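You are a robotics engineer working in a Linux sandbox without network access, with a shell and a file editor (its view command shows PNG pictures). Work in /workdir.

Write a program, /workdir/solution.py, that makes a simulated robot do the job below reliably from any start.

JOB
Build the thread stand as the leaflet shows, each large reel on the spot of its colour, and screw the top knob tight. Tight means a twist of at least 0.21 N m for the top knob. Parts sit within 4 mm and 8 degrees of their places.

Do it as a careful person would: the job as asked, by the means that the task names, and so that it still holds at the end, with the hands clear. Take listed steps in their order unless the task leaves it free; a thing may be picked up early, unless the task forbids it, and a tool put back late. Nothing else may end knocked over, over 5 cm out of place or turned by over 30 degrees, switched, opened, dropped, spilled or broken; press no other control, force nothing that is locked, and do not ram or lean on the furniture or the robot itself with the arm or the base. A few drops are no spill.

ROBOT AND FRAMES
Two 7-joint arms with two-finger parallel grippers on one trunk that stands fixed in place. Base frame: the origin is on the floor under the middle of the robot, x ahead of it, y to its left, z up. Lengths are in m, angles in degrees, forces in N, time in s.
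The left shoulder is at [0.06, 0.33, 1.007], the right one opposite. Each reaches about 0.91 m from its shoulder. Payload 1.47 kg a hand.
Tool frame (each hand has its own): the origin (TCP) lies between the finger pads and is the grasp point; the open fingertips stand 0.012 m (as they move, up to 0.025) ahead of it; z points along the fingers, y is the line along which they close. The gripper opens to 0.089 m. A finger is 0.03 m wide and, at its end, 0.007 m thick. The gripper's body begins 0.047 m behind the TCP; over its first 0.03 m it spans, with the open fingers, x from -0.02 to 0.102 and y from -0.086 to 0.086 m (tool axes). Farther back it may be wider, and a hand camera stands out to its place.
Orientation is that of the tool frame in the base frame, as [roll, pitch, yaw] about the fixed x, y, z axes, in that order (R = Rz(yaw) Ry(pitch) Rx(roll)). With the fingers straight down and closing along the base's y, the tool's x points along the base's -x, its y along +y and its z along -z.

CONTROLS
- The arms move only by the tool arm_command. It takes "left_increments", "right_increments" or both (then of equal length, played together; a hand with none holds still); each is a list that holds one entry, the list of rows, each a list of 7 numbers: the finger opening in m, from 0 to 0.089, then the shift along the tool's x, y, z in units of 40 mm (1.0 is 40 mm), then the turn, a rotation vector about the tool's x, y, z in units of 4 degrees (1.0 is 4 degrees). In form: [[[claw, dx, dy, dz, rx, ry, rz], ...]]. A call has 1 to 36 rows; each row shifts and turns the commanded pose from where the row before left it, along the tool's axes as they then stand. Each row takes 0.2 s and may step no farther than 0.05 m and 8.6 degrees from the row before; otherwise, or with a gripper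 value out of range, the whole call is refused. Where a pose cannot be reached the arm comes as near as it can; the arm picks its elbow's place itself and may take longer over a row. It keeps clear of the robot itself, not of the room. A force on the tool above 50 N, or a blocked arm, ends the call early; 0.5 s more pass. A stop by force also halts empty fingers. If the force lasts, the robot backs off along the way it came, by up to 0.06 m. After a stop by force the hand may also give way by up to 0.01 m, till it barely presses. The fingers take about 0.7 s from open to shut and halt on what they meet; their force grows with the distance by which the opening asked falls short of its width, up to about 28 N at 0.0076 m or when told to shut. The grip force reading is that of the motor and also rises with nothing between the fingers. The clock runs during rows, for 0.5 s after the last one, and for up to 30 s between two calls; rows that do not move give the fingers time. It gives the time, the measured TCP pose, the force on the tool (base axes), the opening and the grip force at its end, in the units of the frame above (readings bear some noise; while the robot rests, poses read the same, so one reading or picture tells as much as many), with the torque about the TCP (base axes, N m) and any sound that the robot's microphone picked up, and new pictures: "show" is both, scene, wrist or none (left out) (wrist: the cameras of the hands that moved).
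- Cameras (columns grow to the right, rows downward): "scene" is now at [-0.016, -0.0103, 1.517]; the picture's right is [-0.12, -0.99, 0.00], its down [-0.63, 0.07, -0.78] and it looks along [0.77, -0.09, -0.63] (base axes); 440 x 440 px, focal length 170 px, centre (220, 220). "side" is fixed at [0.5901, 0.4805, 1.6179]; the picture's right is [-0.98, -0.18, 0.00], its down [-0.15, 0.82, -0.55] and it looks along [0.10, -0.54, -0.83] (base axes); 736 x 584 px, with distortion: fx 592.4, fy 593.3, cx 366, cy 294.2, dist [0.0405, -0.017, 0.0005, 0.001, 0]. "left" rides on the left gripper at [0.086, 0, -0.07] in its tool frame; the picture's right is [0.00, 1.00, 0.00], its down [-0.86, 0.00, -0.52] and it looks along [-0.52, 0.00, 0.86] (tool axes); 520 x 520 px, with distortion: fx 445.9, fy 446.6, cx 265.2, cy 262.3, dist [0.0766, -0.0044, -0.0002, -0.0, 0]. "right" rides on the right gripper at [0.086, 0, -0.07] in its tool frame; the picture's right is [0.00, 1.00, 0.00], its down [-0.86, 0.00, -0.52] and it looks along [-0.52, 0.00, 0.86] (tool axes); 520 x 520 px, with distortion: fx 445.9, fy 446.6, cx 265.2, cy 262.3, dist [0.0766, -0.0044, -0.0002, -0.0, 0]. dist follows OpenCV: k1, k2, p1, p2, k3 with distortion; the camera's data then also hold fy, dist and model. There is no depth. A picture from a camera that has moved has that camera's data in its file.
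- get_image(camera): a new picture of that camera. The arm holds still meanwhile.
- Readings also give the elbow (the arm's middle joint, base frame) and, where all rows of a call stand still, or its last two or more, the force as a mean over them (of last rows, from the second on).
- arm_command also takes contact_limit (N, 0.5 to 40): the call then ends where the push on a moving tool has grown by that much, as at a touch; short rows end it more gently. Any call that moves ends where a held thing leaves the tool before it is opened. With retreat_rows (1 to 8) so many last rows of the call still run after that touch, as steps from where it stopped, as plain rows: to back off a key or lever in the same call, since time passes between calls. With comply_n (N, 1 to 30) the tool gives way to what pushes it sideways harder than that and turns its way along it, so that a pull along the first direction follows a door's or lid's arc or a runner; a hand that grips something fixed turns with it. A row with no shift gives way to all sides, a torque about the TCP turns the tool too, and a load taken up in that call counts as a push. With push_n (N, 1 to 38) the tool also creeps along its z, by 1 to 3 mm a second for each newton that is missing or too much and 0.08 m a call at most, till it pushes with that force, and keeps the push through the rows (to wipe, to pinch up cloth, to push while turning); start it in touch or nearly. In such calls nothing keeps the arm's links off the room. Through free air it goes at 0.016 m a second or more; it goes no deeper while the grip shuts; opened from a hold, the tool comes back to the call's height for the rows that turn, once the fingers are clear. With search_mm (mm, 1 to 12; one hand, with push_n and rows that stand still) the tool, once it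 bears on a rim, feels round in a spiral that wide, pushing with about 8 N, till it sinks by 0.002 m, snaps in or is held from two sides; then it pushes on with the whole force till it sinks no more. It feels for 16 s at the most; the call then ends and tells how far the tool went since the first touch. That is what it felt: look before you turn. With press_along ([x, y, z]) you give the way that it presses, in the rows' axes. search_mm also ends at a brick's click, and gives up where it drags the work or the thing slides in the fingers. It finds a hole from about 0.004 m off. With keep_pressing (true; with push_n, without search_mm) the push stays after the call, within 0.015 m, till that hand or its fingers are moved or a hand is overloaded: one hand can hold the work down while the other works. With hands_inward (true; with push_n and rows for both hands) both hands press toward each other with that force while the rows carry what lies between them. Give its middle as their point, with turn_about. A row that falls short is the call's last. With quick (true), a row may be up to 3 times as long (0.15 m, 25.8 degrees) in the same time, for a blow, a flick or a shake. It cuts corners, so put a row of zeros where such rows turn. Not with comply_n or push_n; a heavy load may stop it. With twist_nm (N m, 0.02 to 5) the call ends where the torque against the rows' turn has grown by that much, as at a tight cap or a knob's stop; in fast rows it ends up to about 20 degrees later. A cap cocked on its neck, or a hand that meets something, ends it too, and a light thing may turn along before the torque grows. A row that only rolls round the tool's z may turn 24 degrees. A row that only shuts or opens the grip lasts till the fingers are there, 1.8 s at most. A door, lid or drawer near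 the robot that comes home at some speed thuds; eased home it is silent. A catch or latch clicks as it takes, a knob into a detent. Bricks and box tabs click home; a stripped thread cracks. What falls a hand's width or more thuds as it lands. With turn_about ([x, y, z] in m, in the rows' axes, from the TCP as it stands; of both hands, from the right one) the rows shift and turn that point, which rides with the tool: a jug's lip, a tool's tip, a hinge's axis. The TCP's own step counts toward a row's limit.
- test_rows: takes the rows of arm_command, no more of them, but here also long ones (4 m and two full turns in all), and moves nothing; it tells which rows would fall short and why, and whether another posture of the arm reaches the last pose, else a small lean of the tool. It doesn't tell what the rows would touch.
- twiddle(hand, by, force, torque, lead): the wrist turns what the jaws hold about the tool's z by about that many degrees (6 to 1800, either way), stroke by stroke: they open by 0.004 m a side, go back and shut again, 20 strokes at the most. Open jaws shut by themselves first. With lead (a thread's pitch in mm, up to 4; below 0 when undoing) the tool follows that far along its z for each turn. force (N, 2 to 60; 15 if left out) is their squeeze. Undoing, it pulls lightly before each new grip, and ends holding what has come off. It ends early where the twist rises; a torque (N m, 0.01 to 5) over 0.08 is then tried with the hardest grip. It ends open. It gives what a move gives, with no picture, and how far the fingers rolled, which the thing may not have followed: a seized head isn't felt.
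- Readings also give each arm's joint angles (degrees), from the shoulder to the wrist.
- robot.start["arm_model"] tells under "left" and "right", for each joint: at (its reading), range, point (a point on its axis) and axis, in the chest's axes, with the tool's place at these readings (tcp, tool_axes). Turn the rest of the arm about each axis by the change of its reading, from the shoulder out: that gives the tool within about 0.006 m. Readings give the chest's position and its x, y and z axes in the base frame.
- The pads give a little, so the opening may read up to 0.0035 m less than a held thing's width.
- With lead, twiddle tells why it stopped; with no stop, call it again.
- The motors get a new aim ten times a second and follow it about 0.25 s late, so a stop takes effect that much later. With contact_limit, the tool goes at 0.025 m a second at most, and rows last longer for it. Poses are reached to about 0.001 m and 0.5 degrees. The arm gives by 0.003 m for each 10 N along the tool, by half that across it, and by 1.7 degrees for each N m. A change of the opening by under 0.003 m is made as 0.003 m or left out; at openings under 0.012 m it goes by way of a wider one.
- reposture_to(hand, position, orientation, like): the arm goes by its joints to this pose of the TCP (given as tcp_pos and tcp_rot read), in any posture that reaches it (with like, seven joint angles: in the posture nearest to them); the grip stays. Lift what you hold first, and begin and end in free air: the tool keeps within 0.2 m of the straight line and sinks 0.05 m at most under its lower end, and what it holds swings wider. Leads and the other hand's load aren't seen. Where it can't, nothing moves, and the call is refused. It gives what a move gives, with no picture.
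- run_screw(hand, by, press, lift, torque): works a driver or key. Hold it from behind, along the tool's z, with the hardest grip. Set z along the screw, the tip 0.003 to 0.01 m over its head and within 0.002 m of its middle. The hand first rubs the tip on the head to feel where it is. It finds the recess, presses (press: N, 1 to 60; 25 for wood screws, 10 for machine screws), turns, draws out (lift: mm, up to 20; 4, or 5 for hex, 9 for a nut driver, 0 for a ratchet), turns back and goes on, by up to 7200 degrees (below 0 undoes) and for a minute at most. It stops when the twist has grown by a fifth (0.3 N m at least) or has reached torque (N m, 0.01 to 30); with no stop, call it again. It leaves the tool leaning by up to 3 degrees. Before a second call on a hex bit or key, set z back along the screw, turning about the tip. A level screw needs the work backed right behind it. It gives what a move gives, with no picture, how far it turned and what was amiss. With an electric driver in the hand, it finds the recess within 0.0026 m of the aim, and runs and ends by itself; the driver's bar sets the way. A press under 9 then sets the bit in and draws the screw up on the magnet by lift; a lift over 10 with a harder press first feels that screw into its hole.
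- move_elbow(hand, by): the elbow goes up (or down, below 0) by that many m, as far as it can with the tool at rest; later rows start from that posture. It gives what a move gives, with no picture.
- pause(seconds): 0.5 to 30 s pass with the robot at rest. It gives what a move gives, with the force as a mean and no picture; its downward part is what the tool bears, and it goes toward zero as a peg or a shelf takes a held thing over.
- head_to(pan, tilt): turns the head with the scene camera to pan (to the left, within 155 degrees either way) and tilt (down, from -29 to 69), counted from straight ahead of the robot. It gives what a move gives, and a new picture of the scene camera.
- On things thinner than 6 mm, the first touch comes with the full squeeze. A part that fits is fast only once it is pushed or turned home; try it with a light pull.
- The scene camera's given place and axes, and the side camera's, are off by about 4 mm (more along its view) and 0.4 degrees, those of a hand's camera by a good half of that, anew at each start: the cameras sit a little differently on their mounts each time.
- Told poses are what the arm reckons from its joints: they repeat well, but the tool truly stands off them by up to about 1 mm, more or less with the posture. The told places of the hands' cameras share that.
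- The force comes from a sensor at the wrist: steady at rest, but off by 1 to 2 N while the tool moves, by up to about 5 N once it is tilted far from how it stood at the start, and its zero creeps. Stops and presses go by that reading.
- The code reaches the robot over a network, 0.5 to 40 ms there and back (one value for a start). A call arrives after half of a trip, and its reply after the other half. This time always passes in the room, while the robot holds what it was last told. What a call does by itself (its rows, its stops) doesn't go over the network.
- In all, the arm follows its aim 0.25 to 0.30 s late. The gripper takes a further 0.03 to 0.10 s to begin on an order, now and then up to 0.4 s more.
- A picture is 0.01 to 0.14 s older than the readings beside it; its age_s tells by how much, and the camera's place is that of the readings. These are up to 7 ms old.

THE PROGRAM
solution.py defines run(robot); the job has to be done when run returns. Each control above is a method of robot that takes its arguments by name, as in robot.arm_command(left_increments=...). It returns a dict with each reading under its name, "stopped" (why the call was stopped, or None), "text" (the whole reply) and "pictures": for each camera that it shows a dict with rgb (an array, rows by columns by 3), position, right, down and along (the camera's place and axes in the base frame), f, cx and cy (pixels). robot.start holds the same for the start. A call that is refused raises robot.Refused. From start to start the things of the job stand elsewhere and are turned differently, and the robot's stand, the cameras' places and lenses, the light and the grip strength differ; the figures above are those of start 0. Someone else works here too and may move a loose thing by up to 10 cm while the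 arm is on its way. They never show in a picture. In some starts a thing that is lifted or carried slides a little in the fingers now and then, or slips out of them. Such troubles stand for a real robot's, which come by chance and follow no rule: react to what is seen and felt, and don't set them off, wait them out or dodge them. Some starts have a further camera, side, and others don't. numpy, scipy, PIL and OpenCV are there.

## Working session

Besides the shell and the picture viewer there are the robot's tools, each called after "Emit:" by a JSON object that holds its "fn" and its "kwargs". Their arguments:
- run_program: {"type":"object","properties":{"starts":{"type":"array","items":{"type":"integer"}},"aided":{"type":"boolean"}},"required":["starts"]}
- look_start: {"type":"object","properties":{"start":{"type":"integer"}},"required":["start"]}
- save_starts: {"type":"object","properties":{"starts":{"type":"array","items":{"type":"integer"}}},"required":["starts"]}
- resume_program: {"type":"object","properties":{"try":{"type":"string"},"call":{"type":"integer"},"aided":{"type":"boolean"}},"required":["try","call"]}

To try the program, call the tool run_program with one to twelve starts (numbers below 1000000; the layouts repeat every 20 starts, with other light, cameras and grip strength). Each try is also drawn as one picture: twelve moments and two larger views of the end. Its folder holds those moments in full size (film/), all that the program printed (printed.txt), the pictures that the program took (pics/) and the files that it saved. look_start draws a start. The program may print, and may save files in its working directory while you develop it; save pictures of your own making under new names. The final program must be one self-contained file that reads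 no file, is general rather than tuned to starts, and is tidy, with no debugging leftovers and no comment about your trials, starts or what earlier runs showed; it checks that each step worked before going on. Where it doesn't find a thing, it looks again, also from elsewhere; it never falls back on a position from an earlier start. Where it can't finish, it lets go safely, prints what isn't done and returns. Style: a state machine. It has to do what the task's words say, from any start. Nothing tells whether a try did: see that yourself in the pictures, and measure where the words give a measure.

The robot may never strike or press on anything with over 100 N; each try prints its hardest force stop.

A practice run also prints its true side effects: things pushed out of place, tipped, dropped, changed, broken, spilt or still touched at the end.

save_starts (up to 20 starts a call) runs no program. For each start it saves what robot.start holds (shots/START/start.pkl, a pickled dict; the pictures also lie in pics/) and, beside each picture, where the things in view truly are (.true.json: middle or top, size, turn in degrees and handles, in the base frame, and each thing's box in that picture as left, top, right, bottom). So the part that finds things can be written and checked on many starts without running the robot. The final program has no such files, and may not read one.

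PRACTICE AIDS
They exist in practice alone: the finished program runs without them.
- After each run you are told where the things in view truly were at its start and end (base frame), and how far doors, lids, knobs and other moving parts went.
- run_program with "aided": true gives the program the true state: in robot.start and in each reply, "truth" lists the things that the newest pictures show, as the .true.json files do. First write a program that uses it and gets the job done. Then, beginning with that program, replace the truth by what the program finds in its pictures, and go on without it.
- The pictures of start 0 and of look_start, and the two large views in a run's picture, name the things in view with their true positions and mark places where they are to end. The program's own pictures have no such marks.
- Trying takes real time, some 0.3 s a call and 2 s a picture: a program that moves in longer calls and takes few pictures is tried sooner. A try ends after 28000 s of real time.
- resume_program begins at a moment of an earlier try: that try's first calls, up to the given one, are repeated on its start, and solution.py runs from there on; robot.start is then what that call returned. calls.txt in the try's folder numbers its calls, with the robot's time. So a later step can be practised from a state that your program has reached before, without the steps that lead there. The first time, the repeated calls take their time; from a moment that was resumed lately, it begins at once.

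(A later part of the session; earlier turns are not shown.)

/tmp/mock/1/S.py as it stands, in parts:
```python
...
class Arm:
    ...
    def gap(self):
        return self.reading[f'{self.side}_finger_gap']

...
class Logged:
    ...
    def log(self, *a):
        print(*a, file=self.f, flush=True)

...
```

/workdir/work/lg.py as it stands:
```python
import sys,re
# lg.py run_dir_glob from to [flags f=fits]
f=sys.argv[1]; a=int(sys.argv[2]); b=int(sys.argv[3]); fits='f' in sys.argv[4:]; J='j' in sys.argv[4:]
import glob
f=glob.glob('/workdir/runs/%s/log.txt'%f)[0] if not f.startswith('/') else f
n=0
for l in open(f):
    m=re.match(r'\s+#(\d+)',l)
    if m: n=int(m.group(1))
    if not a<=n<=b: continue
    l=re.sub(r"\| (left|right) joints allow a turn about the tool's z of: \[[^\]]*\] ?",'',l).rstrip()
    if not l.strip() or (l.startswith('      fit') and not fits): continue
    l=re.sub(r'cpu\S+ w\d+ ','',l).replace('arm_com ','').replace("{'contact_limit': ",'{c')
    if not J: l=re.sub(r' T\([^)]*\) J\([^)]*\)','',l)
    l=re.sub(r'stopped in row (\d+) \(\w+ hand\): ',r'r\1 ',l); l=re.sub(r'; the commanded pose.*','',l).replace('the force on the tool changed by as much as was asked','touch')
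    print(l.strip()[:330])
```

Emit:
{"fn": "run_program", "kwargs": {"starts": [16,17,18,19,20,21,22,23,24,25,26,27]}}

```text
start 16: the program ran to its end; ended at 841 s after 361 calls; force stops 0; side effects: none; picture: runs/009_start16/film.png
truly, at the start (base frame, m): red cotton reel middle [0.625, 0.205, 0.774], turned -90.0 degrees; yellow cotton reel middle [0.71, 0.13, 0.774], turned -90.0 degrees; green cotton reel middle [0.625, 0.13, 0.774], turned -90.0 degrees; blue cotton reel middle [0.71, 0.28, 0.774], turned -90.0 degrees; black cotton reel middle [0.71, 0.205, 0.774], turned -90.0 degrees; turned column middle [0.765, -0.37, 0.786], turned -90.0 degrees; upper tier middle [0.73, -0.255, 0.772], turned -90.0 degrees; small cream reel middle [0.605, -0.205, 0.766], turned -90.0 degrees; small cream reel middle [0.605, -0.265, 0.766], turned -90.0 degrees; small cream reel middle [0.605, -0.325, 0.766], turned -90.0 degrees; small cream reel middle [0.605, -0.385, 0.766], turned -90.0 degrees; red pincushion middle [0.685, -0.385, 0.767], turned -90.0 degrees; top knob middle [0.625, 0.28, 0.76], turned -90.0 degrees
truly, at the end (base frame, m): red cotton reel middle [0.588, -0.048, 0.798], turned -105.0 degrees; yellow cotton reel middle [0.639, -0.119, 0.798], turned -102.0 degrees; green cotton reel middle [0.725, -0.092, 0.798], turned -90.0 degrees; blue cotton reel middle [0.725, -0.003, 0.798], turned -150.0 degrees; black cotton reel middle [0.641, 0.025, 0.798], turned -114.0 degrees; turned column middle [0.663, -0.048, 0.81], turned -58.0 degrees; upper tier middle [0.663, -0.048, 0.871], turned -91.0 degrees; small cream reel middle [0.709, -0.048, 0.881], turned -67.0 degrees; small cream reel middle [0.663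, -0.094, 0.881], turned -12.0 degrees; small cream reel middle [0.664, -0.002, 0.881], turned -36.0 degrees; small cream reel middle [0.617, -0.048, 0.881], turned -77.0 degrees; red pincushion middle [0.664, -0.048, 0.904], turned -46.0 degrees; top knob middle [0.663, -0.048, 0.933], turned -165.0 degrees
The green reel is in place.
The yellow reel is in place.
The black reel is in place.
The red reel is in place.
The blue reel is in place.
The column is in place.
The upper tier is in place.
The small reel 1 is in place.
The small reel 4 is in place.
The small reel 2 is in place.
The small reel 3 is in place.
The pincushion is in place.
twist 0.32 probe 2
The top knob is in place.
The stand is built; its knob takes 0.32 N m.
END t841 calls 361

start 17: the program ran to its end; ended at 768 s after 373 calls; force stops 0; side effects: none; picture: runs/009_start17/film.png
truly, at the start (base frame, m): red cotton reel middle [0.625, 0.205, 0.774], turned -90.0 degrees; yellow cotton reel middle [0.71, 0.13, 0.774], turned -90.0 degrees; green cotton reel middle [0.625, 0.13, 0.774], turned -90.0 degrees; blue cotton reel middle [0.71, 0.28, 0.774], turned -90.0 degrees; black cotton reel middle [0.71, 0.205, 0.774], turned -90.0 degrees; turned column middle [0.765, -0.37, 0.786], turned -90.0 degrees; upper tier middle [0.73, -0.255, 0.772], turned -90.0 degrees; small cream reel middle [0.605, -0.205, 0.766], turned -90.0 degrees; small cream reel middle [0.605, -0.265, 0.766], turned -90.0 degrees; small cream reel middle [0.605, -0.325, 0.766], turned -90.0 degrees; small cream reel middle [0.605, -0.385, 0.766], turned -90.0 degrees; red pincushion middle [0.685, -0.385, 0.767], turned -90.0 degrees; top knob middle [0.625, 0.28, 0.76], turned -90.0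 degrees; blue felt board middle [0.74, -0.05, 0.744], turned -90.0 degrees; thread stand base middle [0.8, -0.05, 0.842], turned -90.0 degrees
truly, at the end (base frame, m): red cotton reel middle [0.591, -0.054, 0.798], turned -104.0 degrees; yellow cotton reel middle [0.64, -0.128, 0.798], turned -102.0 degrees; green cotton reel middle [0.726, -0.104, 0.798], turned -90.0 degrees; blue cotton reel middle [0.729, -0.014, 0.798], turned -149.0 degrees; black cotton reel middle [0.647, 0.017, 0.798], turned -112.0 degrees; turned column middle [0.668, -0.056, 0.81], turned -57.0 degrees; upper tier middle [0.667, -0.056, 0.871], turned -88.0 degrees; small cream reel middle [0.713, -0.054, 0.881], turned -92.0 degrees; small cream reel middle [0.668, -0.102, 0.881], turned -10.0 degrees; small cream reel middle [0.665, -0.01, 0.881], turned -52.0 degrees; small cream reel middle [0.621, -0.058, 0.881], turned -75.0 degrees; red pincushion middle [0.668, -0.057, 0.904], turned -45.0 degrees; top knob middle [0.667, -0.056, 0.933], turned -133.0 degrees
The green reel is in place.
The yellow reel is in place.
The black reel is in place.
The red reel is in place.
The blue reel is in place.
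The column is in place.
The upper tier is in place.
The small reel 1 is in place.
The small reel 4 is in place.
Setback: the small does not go down to its place
The small reel 2 is in place.
The small reel 3 is in place.
The pincushion is in place.
twist 0.30 probe 1
The top knob is in place.
The stand is built; its knob takes 0.30 N m.
END t768 calls 373

start 18: the program ran to its end; ended at 661 s after 334 calls; force stops 0; side effects: none; picture: runs/009_start18/film.png
truly, at the start (base frame, m): red cotton reel middle [0.625, 0.205, 0.774], turned -90.0 degrees; yellow cotton reel middle [0.71, 0.13, 0.774], turned -90.0 degrees; green cotton reel middle [0.625, 0.13, 0.774], turned -90.0 degrees; blue cotton reel middle [0.71, 0.28, 0.774], turned -90.0 degrees; black cotton reel middle [0.71, 0.205, 0.774], turned -90.0 degrees; turned column middle [0.765, -0.37, 0.786], turned -90.0 degrees; upper tier middle [0.73, -0.255, 0.772], turned -90.0 degrees; small cream reel middle [0.605, -0.205, 0.766], turned -90.0 degrees; small cream reel middle [0.605, -0.265, 0.766], turned -90.0 degrees; small cream reel middle [0.605, -0.325, 0.766], turned -90.0 degrees; small cream reel middle [0.605, -0.385, 0.766], turned -90.0 degrees; red pincushion middle [0.685, -0.385, 0.767], turned -90.0 degrees; top knob middle [0.625, 0.28, 0.76], turned -90.0 degrees
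truly, at the end (base frame, m): red cotton reel middle [0.589, -0.059, 0.798], turned -105.0 degrees; yellow cotton reel middle [0.641, -0.131, 0.798], turned -98.0 degrees; green cotton reel middle [0.725, -0.104, 0.798], turned -90.0 degrees; blue cotton reel middle [0.726, -0.015, 0.798], turned -150.0 degrees; black cotton reel middle [0.641, 0.014, 0.798], turned -114.0 degrees; turned column middle [0.665, -0.06, 0.81], turned -59.0 degrees; upper tier middle [0.665, -0.059, 0.871], turned -90.0 degrees; small cream reel middle [0.711, -0.06, 0.881], turned -75.0 degrees; small cream reel middle [0.665, -0.105, 0.881], turned -15.0 degrees; small cream reel middle [0.664, -0.012, 0.881], turned -16.0 degrees; small cream reel middle [0.619, -0.059, 0.881], turned -75.0 degrees; red pincushion middle [0.665, -0.059, 0.904], turned -45.0 degrees; top knob middle [0.665, -0.059, 0.933], turned -149.0 degrees
The green reel is in place.
The yellow reel is in place.
The red reel is in place.
The black reel is in place.
The blue reel is in place.
The column is in place.
The upper tier is in place.
The small reel 1 is in place.
The small reel 4 is in place.
The small reel 2 is in place.
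The small reel 3 is in place.
The pincushion is in place.
twist 0.36 probe 2
The top knob is in place.
The stand is built; its knob takes 0.36 N m.
END t661 calls 334

start 19: the program ran to its end; ended at 710 s after 368 calls; force stops 0; side effects: none; picture: runs/009_start19/film.png
truly, at the start (base frame, m): red cotton reel middle [0.625, 0.205, 0.774], turned -90.0 degrees; yellow cotton reel middle [0.71, 0.13, 0.774], turned -90.0 degrees; green cotton reel middle [0.625, 0.13, 0.774], turned -90.0 degrees; blue cotton reel middle [0.71, 0.28, 0.774], turned -90.0 degrees; black cotton reel middle [0.71, 0.205, 0.774], turned -90.0 degrees; turned column middle [0.765, -0.37, 0.786], turned -90.0 degrees; upper tier middle [0.73, -0.255, 0.772], turned -90.0 degrees; small cream reel middle [0.605, -0.205, 0.766], turned -90.0 degrees; small cream reel middle [0.605, -0.265, 0.766], turned -90.0 degrees; small cream reel middle [0.605, -0.325, 0.766], turned -90.0 degrees; small cream reel middle [0.605, -0.385, 0.766], turned -90.0 degrees; red pincushion middle [0.685, -0.385, 0.767], turned -90.0 degrees; top knob middle [0.625, 0.28, 0.76], turned -90.0 degrees
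truly, at the end (base frame, m): red cotton reel middle [0.585, -0.055, 0.798], turned -104.0 degrees; yellow cotton reel middle [0.639, -0.125, 0.798], turned -97.0 degrees; green cotton reel middle [0.724, -0.096, 0.798], turned -89.0 degrees; blue cotton reel middle [0.72, -0.007, 0.798], turned -150.0 degrees; black cotton reel middle [0.636, 0.019, 0.798], turned -112.0 degrees; turned column middle [0.66, -0.053, 0.81], turned -61.0 degrees; upper tier middle [0.661, -0.053, 0.871], turned -90.0 degrees; small cream reel middle [0.708, -0.052, 0.881], turned -100.0 degrees; small cream reel middle [0.662, -0.099, 0.881], turned -17.0 degrees; small cream reel middle [0.66, -0.006, 0.881], turned -15.0 degrees; small cream reel middle [0.614, -0.053, 0.881], turned -75.0 degrees; red pincushion middle [0.66, -0.053, 0.904], turned -45.0 degrees; top knob middle [0.66, -0.053, 0.933], turned -152.0 degrees
The green reel is in place.
The yellow reel is in place.
The red reel is in place.
The black reel is in place.
The blue reel is in place.
The column is in place.
The upper tier is in place.
The small reel 1 is in place.
The small reel 4 is in place.
The small reel 2 is in place.
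The small reel 3 is in place.
The pincushion is in place.
twist 0.49 probe 0
The top knob is in place.
The stand is built; its knob takes 0.49 N m.
END t710 calls 368

start 20: the program ran to its end; ended at 738 s after 378 calls; force stops 0; side effects: none; picture: runs/009_start20/film.png
truly, at the start (base frame, m): red cotton reel middle [0.625, 0.205, 0.774], turned -90.0 degrees; yellow cotton reel middle [0.71, 0.13, 0.774], turned -90.0 degrees; green cotton reel middle [0.625, 0.13, 0.774], turned -90.0 degrees; blue cotton reel middle [0.71, 0.28, 0.774], turned -90.0 degrees; black cotton reel middle [0.71, 0.205, 0.774], turned -90.0 degrees; turned column middle [0.765, -0.37, 0.786], turned -90.0 degrees; upper tier middle [0.73, -0.255, 0.772], turned -90.0 degrees; small cream reel middle [0.605, -0.205, 0.766], turned -90.0 degrees; small cream reel middle [0.605, -0.265, 0.766], turned -90.0 degrees; small cream reel middle [0.605, -0.325, 0.766], turned -90.0 degrees; small cream reel middle [0.605, -0.385, 0.766], turned -90.0 degrees; red pincushion middle [0.685, -0.385, 0.767], turned -90.0 degrees; top knob middle [0.625, 0.28, 0.76], turned -90.0 degrees; blue felt board middle [0.74, -0.05, 0.744], turned -90.0 degrees
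truly, at the end (base frame, m): red cotton reel middle [0.589, -0.052, 0.798], turned -105.0 degrees; yellow cotton reel middle [0.641, -0.124, 0.798], turned -98.0 degrees; green cotton reel middle [0.726, -0.098, 0.798], turned -90.0 degrees; blue cotton reel middle [0.728, -0.009, 0.798], turned -151.0 degrees; black cotton reel middle [0.642, 0.019, 0.798], turned -113.0 degrees; turned column middle [0.665, -0.054, 0.81], turned -56.0 degrees; upper tier middle [0.665, -0.053, 0.871], turned -92.0 degrees; small cream reel middle [0.711, -0.055, 0.881], turned -85.0 degrees; small cream reel middle [0.663, -0.099, 0.881], turned -18.0 degrees; small cream reel middle [0.666, -0.006, 0.881], turned -24.0 degrees; small cream reel middle [0.619, -0.051, 0.881], turned -127.0 degrees; red pincushion middle [0.665, -0.052, 0.904], turned -45.0 degrees; top knob middle [0.665, -0.053, 0.933], turned -132.0 degrees
The green reel is in place.
The yellow reel is in place.
The black reel is in place.
The red reel is in place.
The blue reel is in place.
The column is in place.
The upper tier is in place.
The small reel 1 is in place.
The small reel 4 is in place.
The small reel 2 is in place.
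The small reel 3 is in place.
The pincushion is in place.
twist 0.26 probe 0
The top knob is in place.
The stand is built; its knob takes 0.26 N m.
END t738 calls 378

start 21: the program ran to its end; ended at 904 s after 428 calls; force stops 0; side effects: none; picture: runs/009_start21/film.png
truly, at the start (base frame, m): red cotton reel middle [0.625, 0.205, 0.774], turned -90.0 degrees; yellow cotton reel middle [0.71, 0.13, 0.774], turned -90.0 degrees; green cotton reel middle [0.625, 0.13, 0.774], turned -90.0 degrees; blue cotton reel middle [0.71, 0.28, 0.774], turned -90.0 degrees; black cotton reel middle [0.71, 0.205, 0.774], turned -90.0 degrees; turned column middle [0.765, -0.37, 0.786], turned -90.0 degrees; upper tier middle [0.73, -0.255, 0.772], turned -90.0 degrees; small cream reel middle [0.605, -0.205, 0.766], turned -90.0 degrees; small cream reel middle [0.605, -0.265, 0.766], turned -90.0 degrees; small cream reel middle [0.605, -0.325, 0.766], turned -90.0 degrees; small cream reel middle [0.605, -0.385, 0.766], turned -90.0 degrees; red pincushion middle [0.685, -0.385, 0.767], turned -90.0 degrees; top knob middle [0.625, 0.28, 0.76], turned -90.0 degrees; blue felt board middle [0.74, -0.05, 0.744], turned -90.0 degrees
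truly, at the end (base frame, m): red cotton reel middle [0.582, -0.065, 0.798], turned -104.0 degrees; yellow cotton reel middle [0.636, -0.137, 0.798], turned -97.0 degrees; green cotton reel middle [0.72, -0.11, 0.798], turned -90.0 degrees; blue cotton reel middle [0.719, -0.019, 0.798], turned -174.0 degrees; black cotton reel middle [0.634, 0.008, 0.798], turned -114.0 degrees; turned column middle [0.659, -0.064, 0.81], turned -64.0 degrees; upper tier middle [0.659, -0.065, 0.871], turned -91.0 degrees; small cream reel middle [0.705, -0.065, 0.881], turned -100.0 degrees; small cream reel middle [0.657, -0.111, 0.881], turned -18.0 degrees; small cream reel middle [0.659, -0.017, 0.881], turned -86.0 degrees; small cream reel middle [0.613, -0.063, 0.881], turned -76.0 degrees; red pincushion middle [0.658, -0.065, 0.904], turned -46.0 degrees; top knob middle [0.658, -0.065, 0.933], turned -149.0 degrees
The green reel is in place.
The yellow reel is in place.
The red reel is in place.
The black reel is in place.
The blue reel is in place.
The column is in place.
Setback: the tier does not go down to its place
The upper tier is in place.
The small reel 1 is in place.
The small reel 4 is in place.
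The small reel 2 is in place.
The small reel 3 is in place.
The pincushion is in place.
twist 0.10 probe 2
The top knob is in place.
Not done: tightening the knob
END t904 calls 428

start 22: the program ran to its end; ended at 700 s after 356 calls; force stops 0; side effects: none; picture: runs/009_start22/film.png
truly, at the start (base frame, m): red cotton reel middle [0.625, 0.205, 0.774], turned -90.0 degrees; yellow cotton reel middle [0.71, 0.13, 0.774], turned -90.0 degrees; green cotton reel middle [0.625, 0.13, 0.774], turned -90.0 degrees; blue cotton reel middle [0.71, 0.28, 0.774], turned -90.0 degrees; black cotton reel middle [0.71, 0.205, 0.774], turned -90.0 degrees; turned column middle [0.765, -0.37, 0.786], turned -90.0 degrees; upper tier middle [0.73, -0.255, 0.772], turned -90.0 degrees; small cream reel middle [0.605, -0.205, 0.766], turned -90.0 degrees; small cream reel middle [0.605, -0.265, 0.766], turned -90.0 degrees; small cream reel middle [0.605, -0.325, 0.766], turned -90.0 degrees; small cream reel middle [0.605, -0.385, 0.766], turned -90.0 degrees; red pincushion middle [0.685, -0.385, 0.767], turned -90.0 degrees; top knob middle [0.625, 0.28, 0.76], turned -90.0 degrees
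truly, at the end (base frame, m): red cotton reel middle [0.588, -0.049, 0.798], turned -105.0 degrees; yellow cotton reel middle [0.641, -0.122, 0.798], turned -104.0 degrees; green cotton reel middle [0.726, -0.095, 0.798], turned -90.0 degrees; blue cotton reel middle [0.724, -0.005, 0.798], turned -150.0 degrees; black cotton reel middle [0.64, 0.022, 0.798], turned -114.0 degrees; turned column middle [0.664, -0.05, 0.81], turned -59.0 degrees; upper tier middle [0.664, -0.05, 0.871], turned -91.0 degrees; small cream reel middle [0.71, -0.05, 0.881], turned -98.0 degrees; small cream reel middle [0.664, -0.096, 0.881], turned -16.0 degrees; small cream reel middle [0.665, -0.003, 0.881], turned -13.0 degrees; small cream reel middle [0.617, -0.049, 0.881], turned -75.0 degrees; red pincushion middle [0.664, -0.049, 0.904], turned -46.0 degrees; top knob middle [0.664, -0.05, 0.933], turned -180.0 degrees
The green reel is in place.
The yellow reel is in place.
The red reel is in place.
The black reel is in place.
The blue reel is in place.
The column is in place.
The upper tier is in place.
The small reel 1 is in place.
The small reel 4 is in place.
The small reel 2 is in place.
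The small reel 3 is in place.
The pincushion is in place.
twist 0.36 probe 2
The top knob is in place.
The stand is built; its knob takes 0.36 N m.
END t700 calls 356

start 23: the program ran to its end; ended at 640 s after 325 calls; force stops 0; side effects: none; picture: runs/009_start23/film.png
truly, at the start (base frame, m): red cotton reel middle [0.625, 0.205, 0.774], turned -90.0 degrees; yellow cotton reel middle [0.71, 0.13, 0.774], turned -90.0 degrees; green cotton reel middle [0.625, 0.13, 0.774], turned -90.0 degrees; blue cotton reel middle [0.71, 0.28, 0.774], turned -90.0 degrees; black cotton reel middle [0.71, 0.205, 0.774], turned -90.0 degrees; turned column middle [0.765, -0.37, 0.786], turned -90.0 degrees; upper tier middle [0.73, -0.255, 0.772], turned -90.0 degrees; small cream reel middle [0.605, -0.205, 0.766], turned -90.0 degrees; small cream reel middle [0.605, -0.265, 0.766], turned -90.0 degrees; small cream reel middle [0.605, -0.325, 0.766], turned -90.0 degrees; small cream reel middle [0.605, -0.385, 0.766], turned -90.0 degrees; red pincushion middle [0.685, -0.385, 0.767], turned -90.0 degrees; top knob middle [0.625, 0.28, 0.76], turned -90.0 degrees
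truly, at the end (base frame, m): red cotton reel middle [0.59, -0.054, 0.798], turned -104.0 degrees; yellow cotton reel middle [0.64, -0.125, 0.798], turned -101.0 degrees; green cotton reel middle [0.726, -0.1, 0.798], turned -90.0 degrees; blue cotton reel middle [0.727, -0.01, 0.798], turned -150.0 degrees; black cotton reel middle [0.642, 0.018, 0.798], turned -116.0 degrees; turned column middle [0.665, -0.054, 0.81], turned -61.0 degrees; upper tier middle [0.665, -0.054, 0.871], turned -89.0 degrees; small cream reel middle [0.713, -0.053, 0.881], turned -98.0 degrees; small cream reel middle [0.665, -0.1, 0.881], turned -15.0 degrees; small cream reel middle [0.664, -0.006, 0.881], turned -15.0 degrees; small cream reel middle [0.618, -0.054, 0.881], turned -75.0 degrees; red pincushion middle [0.665, -0.053, 0.904], turned -45.0 degrees; top knob middle [0.665, -0.054, 0.933], turned -160.0 degrees
The green reel is in place.
The yellow reel is in place.
The red reel is in place.
The black reel is in place.
The blue reel is in place.
The column is in place.
The upper tier is in place.
The small reel 1 is in place.
The small reel 4 is in place.
The small reel 2 is in place.
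The small reel 3 is in place.
The pincushion is in place.
twist 0.32 probe 2
The top knob is in place.
The stand is built; its knob takes 0.32 N m.
END t640 calls 325

start 24: the program ran to its end; ended at 730 s after 418 calls; force stops 0; side effects: none; picture: runs/009_start24/film.png
truly, at the start (base frame, m): red cotton reel middle [0.625, 0.205, 0.774], turned -90.0 degrees; yellow cotton reel middle [0.71, 0.13, 0.774], turned -90.0 degrees; green cotton reel middle [0.625, 0.13, 0.774], turned -90.0 degrees; blue cotton reel middle [0.71, 0.28, 0.774], turned -90.0 degrees; black cotton reel middle [0.71, 0.205, 0.774], turned -90.0 degrees; turned column middle [0.765, -0.37, 0.786], turned -90.0 degrees; upper tier middle [0.73, -0.255, 0.772], turned -90.0 degrees; small cream reel middle [0.605, -0.205, 0.766], turned -90.0 degrees; small cream reel middle [0.605, -0.265, 0.766], turned -90.0 degrees; small cream reel middle [0.605, -0.325, 0.766], turned -90.0 degrees; small cream reel middle [0.605, -0.385, 0.766], turned -90.0 degrees; red pincushion middle [0.685, -0.385, 0.767], turned -90.0 degrees; top knob middle [0.625, 0.28, 0.76], turned -90.0 degrees; blue felt board middle [0.74, -0.05, 0.744], turned -90.0 degrees
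truly, at the end (base frame, m): red cotton reel middle [0.59, -0.059, 0.798], turned -105.0 degrees; yellow cotton reel middle [0.642, -0.131, 0.798], turned -99.0 degrees; green cotton reel middle [0.727, -0.105, 0.798], turned -90.0 degrees; blue cotton reel middle [0.728, -0.016, 0.798], turned 38.0 degrees; black cotton reel middle [0.644, 0.013, 0.798], turned -114.0 degrees; turned column middle [0.665, -0.059, 0.81], turned -52.0 degrees; upper tier middle [0.665, -0.059, 0.871], turned -91.0 degrees; small cream reel middle [0.712, -0.06, 0.881], turned -97.0 degrees; small cream reel middle [0.665, -0.106, 0.881], turned -16.0 degrees; small cream reel middle [0.665, -0.013, 0.881], turned -16.0 degrees; small cream reel middle [0.619, -0.058, 0.881], turned -48.0 degrees; red pincushion middle [0.666, -0.06, 0.904], turned -46.0 degrees; top knob middle [0.666, -0.06, 0.933], turned -133.0 degrees
The green reel is in place.
The yellow reel is in place.
The black reel is in place.
The red reel is in place.
Setback: the blue slipped out of the left hand
The blue reel is in place.
The column is in place.
The upper tier is in place.
The small reel 1 is in place.
The small reel 4 is in place.
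The small reel 2 is in place.
The small reel 3 is in place.
The pincushion is in place.
twist 0.34 probe 0
The top knob is in place.
The stand is built; its knob takes 0.34 N m.
END t730 calls 418

start 25: the program ran to its end; ended at 191 s after 155 calls; force stops 0; side effects: none; picture: runs/009_start25/film.png
truly, at the start (base frame, m): red cotton reel middle [0.625, 0.205, 0.774], turned -90.0 degrees; yellow cotton reel middle [0.71, 0.13, 0.774], turned -90.0 degrees; green cotton reel middle [0.625, 0.13, 0.774], turned -90.0 degrees; blue cotton reel middle [0.71, 0.28, 0.774], turned -90.0 degrees; black cotton reel middle [0.71, 0.205, 0.774], turned -90.0 degrees; turned column middle [0.765, -0.37, 0.786], turned -90.0 degrees; upper tier middle [0.73, -0.255, 0.772], turned -90.0 degrees; small cream reel middle [0.605, -0.205, 0.766], turned -90.0 degrees; small cream reel middle [0.605, -0.265, 0.766], turned -90.0 degrees; small cream reel middle [0.605, -0.325, 0.766], turned -90.0 degrees; small cream reel middle [0.605, -0.385, 0.766], turned -90.0 degrees; red pincushion middle [0.685, -0.385, 0.767], turned -90.0 degrees; top knob middle [0.625, 0.28, 0.76], turned -90.0 degrees; blue felt board middle [0.74, -0.05, 0.744], turned -90.0 degrees; thread stand base middle [0.8, -0.05, 0.842], turned -90.0 degrees
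truly, at the end (base frame, m): red cotton reel middle [0.589, -0.051, 0.798], turned -104.0 degrees; yellow cotton reel middle [0.641, -0.123, 0.798], turned -98.0 degrees; green cotton reel middle [0.726, -0.096, 0.798], turned -90.0 degrees; blue cotton reel middle [0.727, -0.007, 0.798], turned -135.0 degrees; black cotton reel middle [0.641, 0.021, 0.798], turned -113.0 degrees; turned column middle [0.764, -0.37, 0.786], turned -90.0 degrees; upper tier middle [0.729, -0.255, 0.772], turned -90.0 degrees; small cream reel middle [0.604, -0.205, 0.766], turned -90.0 degrees; small cream reel middle [0.604, -0.265, 0.766], turned -90.0 degrees; small cream reel middle [0.604, -0.325, 0.766], turned -90.0 degrees; small cream reel middle [0.604, -0.385, 0.766], turned -90.0 degrees; red pincushion middle [0.684, -0.385, 0.767], turned -90.0 degrees; top knob middle [0.624, 0.28, 0.76], turned -90.0 degrees; thread stand base middle [0.665, -0.051, 0.842], turned -90.0 degrees; blue felt board middle [0.739, -0.05, 0.744], turned -90.0 degrees; thread stand leaflet middle [1.087, -0.068, 0.873], turned -80.0 degrees
The green reel is in place.
The yellow reel is in place.
The red reel is in place.
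The black reel is in place.
The blue reel is in place.
Setback: the left arm cannot go that way
Setback: the left arm cannot go that way
Setback: the left arm cannot go that way
Setback: the left arm cannot go that way
Setback: the left arm cannot go that way
Setback: the left arm cannot go that way
Setback: the left arm cannot go that way
Setback: the left arm cannot go that way
Setback: the left arm cannot go that way
Setback: the left arm cannot go that way
Setback: the left arm cannot go that way
Setback: the left arm cannot go that way
Setback: the left arm cannot go that way
Setback: the left arm cannot go that way
Setback: the left arm cannot go that way
Setback: the left arm cannot go that way
Setback: the left arm cannot go that way
Setback: the left arm cannot go that way
Setback: the left arm cannot go that way
Setback: the left arm cannot go that way
The left arm stays where it is: the left arm cannot go that way
Not done: column, upper tier, small reel 1, small reel 2, small reel 3, small reel 4, pincushion, top knob, tightening the knob
END t191 calls 155

start 26: the program ran to its end; ended at 1875 s after 866 calls; force stops 0; side effects: none; picture: runs/009_start26/film.png
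truly, at the start (base frame, m): red cotton reel middle [0.625, 0.205, 0.774], turned -90.0 degrees; yellow cotton reel middle [0.71, 0.13, 0.774], turned -90.0 degrees; green cotton reel middle [0.625, 0.13, 0.774], turned -90.0 degrees; blue cotton reel middle [0.71, 0.28, 0.774], turned -90.0 degrees; black cotton reel middle [0.71, 0.205, 0.774], turned -90.0 degrees; turned column middle [0.765, -0.37, 0.786], turned -90.0 degrees; upper tier middle [0.73, -0.255, 0.772], turned -90.0 degrees; small cream reel middle [0.605, -0.205, 0.766], turned -90.0 degrees; small cream reel middle [0.605, -0.265, 0.766], turned -90.0 degrees; small cream reel middle [0.605, -0.325, 0.766], turned -90.0 degrees; small cream reel middle [0.605, -0.385, 0.766], turned -90.0 degrees; red pincushion middle [0.685, -0.385, 0.767], turned -90.0 degrees; top knob middle [0.625, 0.28, 0.76], turned -90.0 degrees
truly, at the end (base frame, m): red cotton reel middle [0.566, -0.091, 0.798], turned -114.0 degrees; yellow cotton reel middle [0.611, -0.167, 0.798], turned -104.0 degrees; green cotton reel middle [0.697, -0.148, 0.798], turned -90.0 degrees; blue cotton reel middle [0.705, -0.059, 0.798], turned -156.0 degrees; black cotton reel middle [0.625, -0.024, 0.798], turned -119.0 degrees; turned column middle [0.642, -0.098, 0.81], turned -29.0 degrees; upper tier middle [0.641, -0.098, 0.871], turned -98.0 degrees; small cream reel middle [0.81, -0.162, 0.762], turned -144.0 degrees; small cream reel middle [0.604, -0.265, 0.766], turned -90.0 degrees; small cream reel middle [0.604, -0.325, 0.766], turned -90.0 degrees; small cream reel middle [0.604, -0.385, 0.766], turned -90.0 degrees; red pincushion middle [0.684, -0.385, 0.767], turned -90.0 degrees; top knob middle [0.624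, 0.28, 0.76], turned -90.0 degrees
The yellow reel is in place.
The green reel is in place.
The red reel is in place.
The black reel is in place.
The blue reel is in place.
Setback: the column does not go down to its place
The column is in place.
Setback: the tier does not go down to its place
Setback: the tier does not go down to its place
Setback: the tier does not go down to its place
Setback: the tier does not go down to its place
The upper tier is in place.
Setback: the small does not go down to its place
Setback: the stand is not where it was
Setback: the small does not go down to its place
Setback: the stand is not where it was
Setback: the small does not go down to its place
Setback: the small does not go down to its place
Setback: the stand is not where it was
Setback: the small does not go down to its place
Setback: the stand is not where it was
Setback: the small does not go down to its place
Setback: the small does not go down to its place
Setback: the stand is not where it was
Setback: the small does not go down to its place
Setback: the small does not go down to its place
Setback: the stand is not where it was
Not done: small reel 1, small reel 2, small reel 3, small reel 4, pincushion, top knob, tightening the knob
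END t1875 calls 866

start 27: the program ran to its end; ended at 670 s after 346 calls; force stops 0; side effects: none; picture: runs/009_start27/film.png
truly, at the start (base frame, m): red cotton reel middle [0.625, 0.205, 0.774], turned -90.0 degrees; yellow cotton reel middle [0.71, 0.13, 0.774], turned -90.0 degrees; green cotton reel middle [0.625, 0.13, 0.774], turned -90.0 degrees; blue cotton reel middle [0.71, 0.28, 0.774], turned -90.0 degrees; black cotton reel middle [0.71, 0.205, 0.774], turned -90.0 degrees; turned column middle [0.765, -0.37, 0.786], turned -90.0 degrees; upper tier middle [0.73, -0.255, 0.772], turned -90.0 degrees; small cream reel middle [0.605, -0.205, 0.766], turned -90.0 degrees; small cream reel middle [0.605, -0.265, 0.766], turned -90.0 degrees; small cream reel middle [0.605, -0.325, 0.766], turned -90.0 degrees; small cream reel middle [0.605, -0.385, 0.766], turned -90.0 degrees; red pincushion middle [0.685, -0.385, 0.767], turned -90.0 degrees; top knob middle [0.625, 0.28, 0.76], turned -90.0 degrees
truly, at the end (base frame, m): red cotton reel middle [0.588, -0.065, 0.798], turned -106.0 degrees; yellow cotton reel middle [0.64, -0.138, 0.798], turned -97.0 degrees; green cotton reel middle [0.725, -0.109, 0.798], turned -90.0 degrees; blue cotton reel middle [0.724, -0.021, 0.798], turned -165.0 degrees; black cotton reel middle [0.639, 0.008, 0.798], turned -112.0 degrees; turned column middle [0.662, -0.065, 0.81], turned -57.0 degrees; upper tier middle [0.663, -0.065, 0.871], turned -90.0 degrees; small cream reel middle [0.71, -0.065, 0.881], turned -98.0 degrees; small cream reel middle [0.664, -0.112, 0.881], turned -16.0 degrees; small cream reel middle [0.663, -0.018, 0.881], turned -16.0 degrees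; small cream reel middle [0.617, -0.065, 0.881], turned -75.0 degrees; red pincushion middle [0.664, -0.065, 0.904], turned -45.0 degrees; top knob middle [0.663, -0.065, 0.933], turned -132.0 degrees
The green reel is in place.
The yellow reel is in place.
The red reel is in place.
The black reel is in place.
The blue reel is in place.
The column is in place.
The upper tier is in place.
The small reel 1 is in place.
The small reel 4 is in place.
The small reel 2 is in place.
The small reel 3 is in place.
The pincushion is in place.
twist 0.36 probe 0
The top knob is in place.
The stand is built; its knob takes 0.36 N m.
END t670 calls 346
```

```bash
cd /workdir; cp -r src work/src_009
cat > work/kn.py <<'E'
import re,sys
for run in sys.argv[1:]:
    on=False; print(run)
    out=[]
    for l in open('/workdir/runs/%s/log.txt'%run):
        if l.startswith('=='): on=l.split()[1] in('screw','test_knob')
        m=re.match(r'\s+#(\d+) t(\d+) \S+ \S+ (\S+) \w n(\d+).*-> p\((.*?)\) r\((.*?)\) gap(\S+) F\((.*?)\) T\((.*?)\) J\((.*?)\)(.*)',l)
        if on and m: out.append('%s%s z%s y%s g%s Fz%s T%s%s'%(m[3][:2],m[4],m[5].split(',')[2][1:],m[6].split(',')[2],m[7],m[8].split(',')[2],m[9].split(',')[2],' S' if 'STOP' in m[11] else ''))
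        elif on and l.startswith('      |') and 'rolled' in l: out[-1]+=' '+re.search(r'rolled[^|]*',l)[0][:24]
    print('  '+' | '.join(out))
E
python3 work/kn.py 009_start21 009_start19 009_start20 009_start16; grep -A1 twiddle runs/009_start21/log.txt | tail -2 | cut -c1-700
```

```text
009_start21
  ar8 z58.6 y-33.9 g26.8 Fz3.3 T0.01 | tw0 z56.1 y-144.7 g41.6 Fz0.1 T-0.02 rolled: 1010.0  | tw0 z53.6 y-145.0 g41.6 Fz-0.1 T-0.01 rolled: 900.0  | tw0 z53.4 y2.4 g41.2 Fz0.1 T-0.01 S rolled: 183.0  | ar2 z53.4 y2.4 g28.0 Fz0.0 T-0.03 | ar6 z53.4 y-0.5 g28.0 Fz0.1 T0.14 | tw0 z53.8 y-0.2 g42.4 Fz0.2 T-0.02 rolled: 360.0  | ar2 z53.8 y-0.2 g28.0 Fz0.1 T-0.05 | ar6 z53.8 y-3.0 g28.0 Fz0.1 T0.13 | tw0 z53.9 y-2.6 g42.4 Fz0.2 T-0.01 rolled: 360.0  | ar2 z53.9 y-2.6 g28.0 Fz0.1 T0.02 | ar6 z53.9 y-5.4 g27.6 Fz0.8 T0.09 | tw0 z54.1 y-125.5 g42.4 Fz0.1 T0.00 rolled: 360.0 
009_start19
  ar8 z58.8 y-33.9 g27.3 Fz2.9 T0.00 | tw0 z54.9 y-144.1 g41.5 Fz-0.3 T-0.01 rolled: 1010.0  | tw0 z51.3 y-134.2 g41.2 Fz-0.4 T-0.02 rolled: 890.0  | tw0 z50.8 y12.8 g41.2 Fz-0.3 T-0.02 S rolled: 193.0  | ar2 z50.8 y12.8 g27.3 Fz-0.5 T-0.08 | ar6 z50.8 y10.7 g27.3 Fz-0.5 T0.47 | ar4 z50.7 y8.4 g27.6 Fz-0.7 T0.37 | ar4 z50.6 y6.3 g27.6 Fz-0.4 T0.31 | ar4 z50.6 y4.2 g27.6 Fz-0.7 T0.29 | ar4 z50.6 y2.3 g27.6 Fz-0.2 T0.25 | ar4 z50.5 y0.2 g27.9 Fz-0.5 T0.22 | ar4 z50.5 y-2.1 g27.9 Fz-0.5 T0.17 | ar4 z50.5 y-3.8 g27.9 Fz-0.5 T0.20 | ar4 z50.5 y-5.9 g27.9 Fz-0.3 T0.16 | ar4 z50.5 y-7.8 g27.6 Fz-0.4 T0.15 | ar4 z50.5 y-10.1 g27.6 Fz-0.7 T0.13 | ar4 z50.5 y-11.9 g27.6 Fz0.0 T0.07 | ar4 z50.5 y-14.1 g27.3 Fz-0.7 T0.05 | ar2 z50.5 y-14.1 g27.3 Fz-0.5 T-0.20 | ar2 z50.5 y-13.1 g27.3 Fz-0.4 T-0.38 | ar2 z50.5 y-12.0 g27.6 Fz-0.4 T-0.36
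009_start20
  ar8 z57.2 y-34.1 g28.1 Fz3.4 T0.00 | tw0 z53.9 y-144.4 g43.2 Fz-0.1 T-0.04 rolled: 1010.0  | tw0 z51.5 y-135.4 g42.9 Fz0.2 T-0.04 rolled: 890.0  | tw0 z49.5 y59.2 g41.6 Fz0.3 T-0.04 S rolled: 400.0  | ar2 z49.6 y59.2 g27.1 Fz0.6 T-0.03 | ar6 z49.5 y56.6 g27.7 Fz0.5 T0.22 | ar4 z49.5 y54.6 g27.7 Fz0.3 T0.23 | ar4 z49.3 y52.7 g27.7 Fz0.0 T0.24 | ar4 z49.2 y50.3 g28.1 Fz0.3 T0.20 | ar4 z49.2 y48.6 g28.1 Fz0.6 T0.18 | ar4 z49.2 y46.5 g28.1 Fz0.3 T0.14 | ar4 z49.2 y44.6 g28.1 Fz0.3 T0.12 | ar4 z49.2 y42.5 g27.7 Fz0.1 T0.12 | ar4 z49.1 y40.1 g27.7 Fz-0.1 T0.06 | ar4 z49.1 y38.3 g27.7 Fz-0.1 T0.06 | ar4 z49.1 y36.0 g27.1 Fz0.0 T-0.02 | ar4 z49.0 y34.5 g27.1 Fz0.1 T0.08 | ar4 z49.1 y32.7 g26.7 Fz0.2 T0.20 | ar2 z49.1 y32.7 g26.7 Fz0.3 T-0.28 | ar2 z49.0 y33.2 g27.1 Fz0.3 T-0.35 | ar2 z49.0 y34.5 g27.1 Fz0.1 T-0.43
009_start16
  ar8 z58.1 y-49.1 g27.2 Fz4.4 T0.03 | tw0 z56.4 y-139.7 g41.6 Fz0.4 T0.00 rolled: 990.0  | tw0 z54.5 y-140.6 g41.6 Fz0.3 T0.00 rolled: 900.0  | tw0 z54.3 y77.9 g41.2 Fz0.6 T0.01 S rolled: 206.0  | ar2 z54.3 y77.9 g27.9 Fz0.4 T0.03 | ar6 z54.3 y75.3 g27.9 Fz0.6 T0.21 | tw0 z54.2 y87.4 g42.8 Fz0.5 T0.00 S rolled: 279.0  | ar2 z54.2 y87.4 g27.2 Fz0.8 T0.06 | ar6 z54.2 y84.9 g27.6 Fz0.6 T0.32
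   #418 t892 cpu0.0 w244 twiddle r n0 {'by': 360, 'lead': 1.0, 'torque': 0.33} -> p(658.6,-66.5,954.1) r(178.7,0.0,-125.5) gap42.4 F(-0.5,0.1,0.1) T(-0.03,-0.07,0.00) J(33,41,-17,61,12,80,144) 
      | fingers rolled: 360.0 | strokes: 5
```

```bash
cd /workdir && grep -h "twiddle" runs/009_*/log.txt | grep -o "STOP.*" | sort | uniq -c; python3 work/kn.py 009_start17 009_start18 009_start22 009_start23 009_start24 009_start27 | sed 's/ rolled: / r/g; s/Fz[-0-9.]* //g' | cut -c1-900; grep -h -o "grip_force[^,]*" runs/009_start21/log.txt | head -2; grep -h "^      |" runs/009_*/log.txt | sed 's/[-0-9.]\+/N/g' | cut -c1-150 | sort | uniq -c | sort -rn | head -20
```

```text
     11 STOP the twist at the wrist rose to the torque asked for
009_start17
  ar8 z56.9 y-4.2 g27.9 T0.03 | tw0 z53.6 y-144.7 g42.8 T0.00 r1040.0  | tw0 z52.2 y-135.4 g42.8 T-0.01 r890.0  | tw0 z51.8 y-62.3 g42.0 T0.00 S r132.0  | ar2 z51.8 y-62.2 g27.6 T0.00 | ar6 z51.8 y-64.3 g27.6 T0.30
009_start18
  ar8 z57.1 y-33.9 g26.8 T0.02 | tw0 z54.7 y-144.0 g41.6 T0.00 r1010.0  | tw0 z52.8 y-144.5 g41.6 T0.00 r900.0  | tw0 z52.4 y13.9 g41.6 T-0.01 S r183.0  | ar2 z52.4 y13.9 g27.2 T-0.06 | ar6 z52.4 y11.5 g27.6 T0.35
009_start22
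  ar8 z57.7 y-63.9 g27.4 T0.03 | tw0 z56.4 y-144.9 g41.4 T0.00 r980.0  | tw0 z55.6 y-135.3 g41.4 T0.00 r890.0  | tw0 z54.9 y41.6 g42.2 T-0.02 S r232.0  | ar2 z54.9 y41.6 g27.4 T-0.05 | ar6 z54.9 y39.3 g27.7 T0.34
009_start23
  ar8 z57.7 y-34.2 g27.9 T0.04 | tw0 z53.8 y-144.7 g42.4 T0.01 r1010.0  | tw0 z50.1 y-145.5 g42.0 T0.00 r900.0  | tw0 z49.7 y34.7 g42.4 T0.00 S r295.0  | ar2 z49.7 y34.8 g27.2 T0.01 | ar6 z49.7 y32.5 g27.2 T0.32
009_start24
  ar8 z57.4 y-19.3 g26.9 T0.02 | tw0 z54.5 y-140.0 g41.6 T0.01 r1020.0  | tw0 z51.1 y-140.5 g41.6 T0.00 r900.0  | tw0 z51.1 y30.6 g41.6 T0.00 S r182.0  | ar2 z51.1 y30.6 g27.2 T-0.03 | ar6 z51.1 y28.5 g27.2 T0.34 | ar4 z51.1 y26.3 g27.5 T0.34 | ar4 z51.1 y24.2 g27.5 T0.31 | ar4 z51.1 y22.2 g27.5 T0.29 | ar4 z51.0 y20.0 g28.0 T0.23 | ar4 z51.0 y18.2 g28.0 T0.24 | ar4 z51.0 y16.0 g28.0 T0.20 | ar4 z51.0 y14.0 g28.0 T0.19 | ar4 z51.0 y12.0 g28.0 T0.16 | ar4 z51.0 y9.8 g27.5 T0.14 | ar4 z50.9 y8.1 g27.5 T0.12 | ar4 z51.0 y5.7 g27.5 T0.02 | ar4 z51.0 y3.8 g27.2 T0.03 | ar2 z51.0 y4.1 g27.2 T-0.37 | ar2 z51.0 y5.0 g27.2 T-0.32 | ar2 z50.9 y6.0 g27.5 T-0.36
009_start27
  ar8 z57.8 y-34.2 g28.1 T0.03 | tw0 z56.1 y-144.9 g42.0 T0.00 r1010.0  | tw0 z53.0 y-145.5 g42.8 T0.01 r900.0  | tw0 z53.1 y61.4 g41.7 T0.01 S r206.0  | ar2 z53.2 y61.4 g27.2 T0.04 | ar6 z53.2 y58.8 g27.5 T0.37 | ar4 z53.1 y56.6 g27.5 T0.30 | ar4 z53.1 y54.9 g27.5 T0.23 | ar4 z53.1 y52.6 g28.1 T0.24 | ar4 z53.0 y50.7 g28.1 T0.24 | ar4 z53.0 y48.6 g28.1 T0.23 | ar4 z53.0 y46.8 g28.1 T0.17 | ar4 z53.0 y44.6 g28.1 T0.16 | ar4 z53.0 y42.3 g28.1 T0.14 | ar4 z53.0 y40.3 g27.5 T0.11 | ar4 z52.9 y38.4 g27.5 T0.10 | ar4 z52.9 y36.3 g27.5 T0.02 | ar4 z52.9 y34.4 g27.2 T0.11 | ar2 z52.9 y34.6 g27.2 T-0.35 | ar2 z52.9 y35.6 g27.2 T-0.36 | ar2 z52.9 y36.5 g27.2 T-0.38
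   2167       | right joints allow a turn about the tool's z of: [N, N]
    457       | left joints allow a turn about the tool's z of: [N, N]
     88       | right joints allow a turn about the tool's z of: [N, N] | the right tool went since the first touch: [N, N, N]
     34       | fingers rolled: N | strokes: N
      3       | left joints allow a turn about the tool's z of: [N, N] | the left tool went since the first touch: [N, N, N]
      1       | right joints allow a turn about the tool's z of: [N, N] | heard: thud
```

```bash
cd /workdir && python3 work/lg.py 009_start25 116 138 j | sed 's/ F([^)]*) T([^)]*)//' | cut -c1-420
```

```text
#116 t166 l n8  -> p(635.5,27.2,1029.0) r(180.0,-47.5,-45.2) gap45.6 J(-8,12,37,114,34,13,-49)
#117 t168 repostu l n0  -> p(701.2,280.0,1028.7) r(-179.7,-47.0,-0.4) gap45.6 J(-17,9,20,118,-31,8,30)
#118 t169 l n2  -> p(701.3,280.1,1028.7) r(-179.7,-47.0,-0.4) gap48.4 J(-17,9,20,118,-31,8,30)
#119 t170 l n3  -> p(702.8,281.0,1029.1) r(179.9,-47.0,0.4) gap48.4 J(-17,9,19,118,-31,8,31)
#121 t172 l n8  -> p(702.6,279.6,846.2) r(179.5,-46.9,0.4) gap48.4 J(41,42,-52,116,-54,-29,74)
#122 pic left cpu0.0
== grasp t172 left blue(709.8,280.0,749.6;t0.1 y-0) pitch47 -> blue reel blue(726.4,-7.4,772.7;t0.0 y0)
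#123 t175 l n9 {c4} -> p(702.6,280.3,800.9) r(179.5,-46.9,0.4) gap48.4 J(41,51,-52,116,-44,-34,70)
#124 t176 l n2  -> p(702.6,280.1,800.8) r(179.5,-46.9,0.4) gap36.0 J(41,51,-52,116,-44,-34,70)
== carry t176 left blue(709.8,280.0,749.6;t0.1 y-0) pitch47 -> blue reel blue(726.4,-7.4,772.7;t0.0 y0)
#126 t183 l n31  -> p(721.7,-2.4,884.3) r(179.7,-46.8,-44.4) gap36.0 J(32,61,-37,55,-101,-46,112)
== align t183 left blue(726.8,-7.4,833.1;t0.3 y-45) pitch47 -> blue reel blue(726.4,-7.4,772.7;t0.0 y0)
#127 pic left cpu0.0
#128 t184 l n2  -> p(721.6,-2.4,886.4) r(179.7,-46.8,-44.4) gap36.0 J(32,61,-38,54,-101,-46,112)
== lower t184 left blue(726.4,-7.4,833.0;t0.5 y-45) pitch47 -> blue reel blue(726.3,-7.3,772.7;t0.0 y-0)
#129 t188 l n13 {c4} -> p(722.1,-2.9,824.9) r(179.7,-46.9,-44.4) gap36.0 J(30,64,-32,61,-95,-40,100) STOP r13 touch
== release t188 left blue(726.9,-8.0,771.5;t0.5 y-45) pitch47 -> blue reel blue(726.3,-7.3,772.7;t0.0 y-0)
#130 t189 l n2  -> p(722.1,-2.9,824.9) r(179.7,-46.9,-44.4) gap48.0 J(30,64,-32,61,-95,-40,100)
#132 t190 l n3  -> p(722.1,-3.0,870.0) r(-179.8,-46.8,-44.9) gap48.0 J(32,62,-36,56,-100,-44,109)
#133 pic left cpu0.0
== choose t190 left blue(727.1,-7.9,772.7;t0.0 y-0) pitch47 -> blue reel blue(726.3,-7.3,772.7;t0.0 y-0)
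== approach t190 right column(765.5,-370.0,748.7;t0.1 y-0) pitch47 -> column column(665.0,-52.0,772.7;t0.0 y-0)
#134 test_rows: left hand would fall short: row 5, 6 (row 5: the arm is stretched; short by 0.027 m and 0.0 degrees; another posture of the arm reaches the last pose)
SETBACK the left arm cannot go that way
== recover t190 right column(765.5,-370.0,748.7;t0.1 y-0) pitch47 -> column column(665.0,-52.0,772.7;t0.0 y-0)
#135 t191 r n2  -> p(450.0,-449.8,1119.7) r(-179.9,-31.0,0.0) gap48.0 J(-22,-36,-1,135,14,52,-28)
== choose t191
== survey t191
#136 test_rows: left hand would fall short: row 5, 6 (row 5: the arm is stretched; short by 0.027 m and 0.0 degrees; another posture of the arm reaches the last pose)
SETBACK the left arm cannot go that way
== recover t191
== choose t191
== survey t191
#137 test_rows: left hand would fall short: row 5, 6 (row 5: the arm is stretched; short by 0.027 m and 0.0 degrees; another posture of the arm reaches the last pose)
SETBACK the left arm cannot go that way
== recover t191
== choose t191
== survey t191
#138 test_rows: left hand would fall short: row 5, 6 (row 5: the arm is stretched; short by 0.027 m and 0.0 degrees; another posture of the arm reaches the last pose)
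SETBACK the left arm cannot go that way
== recover t191
== choose t191
== survey t191
```

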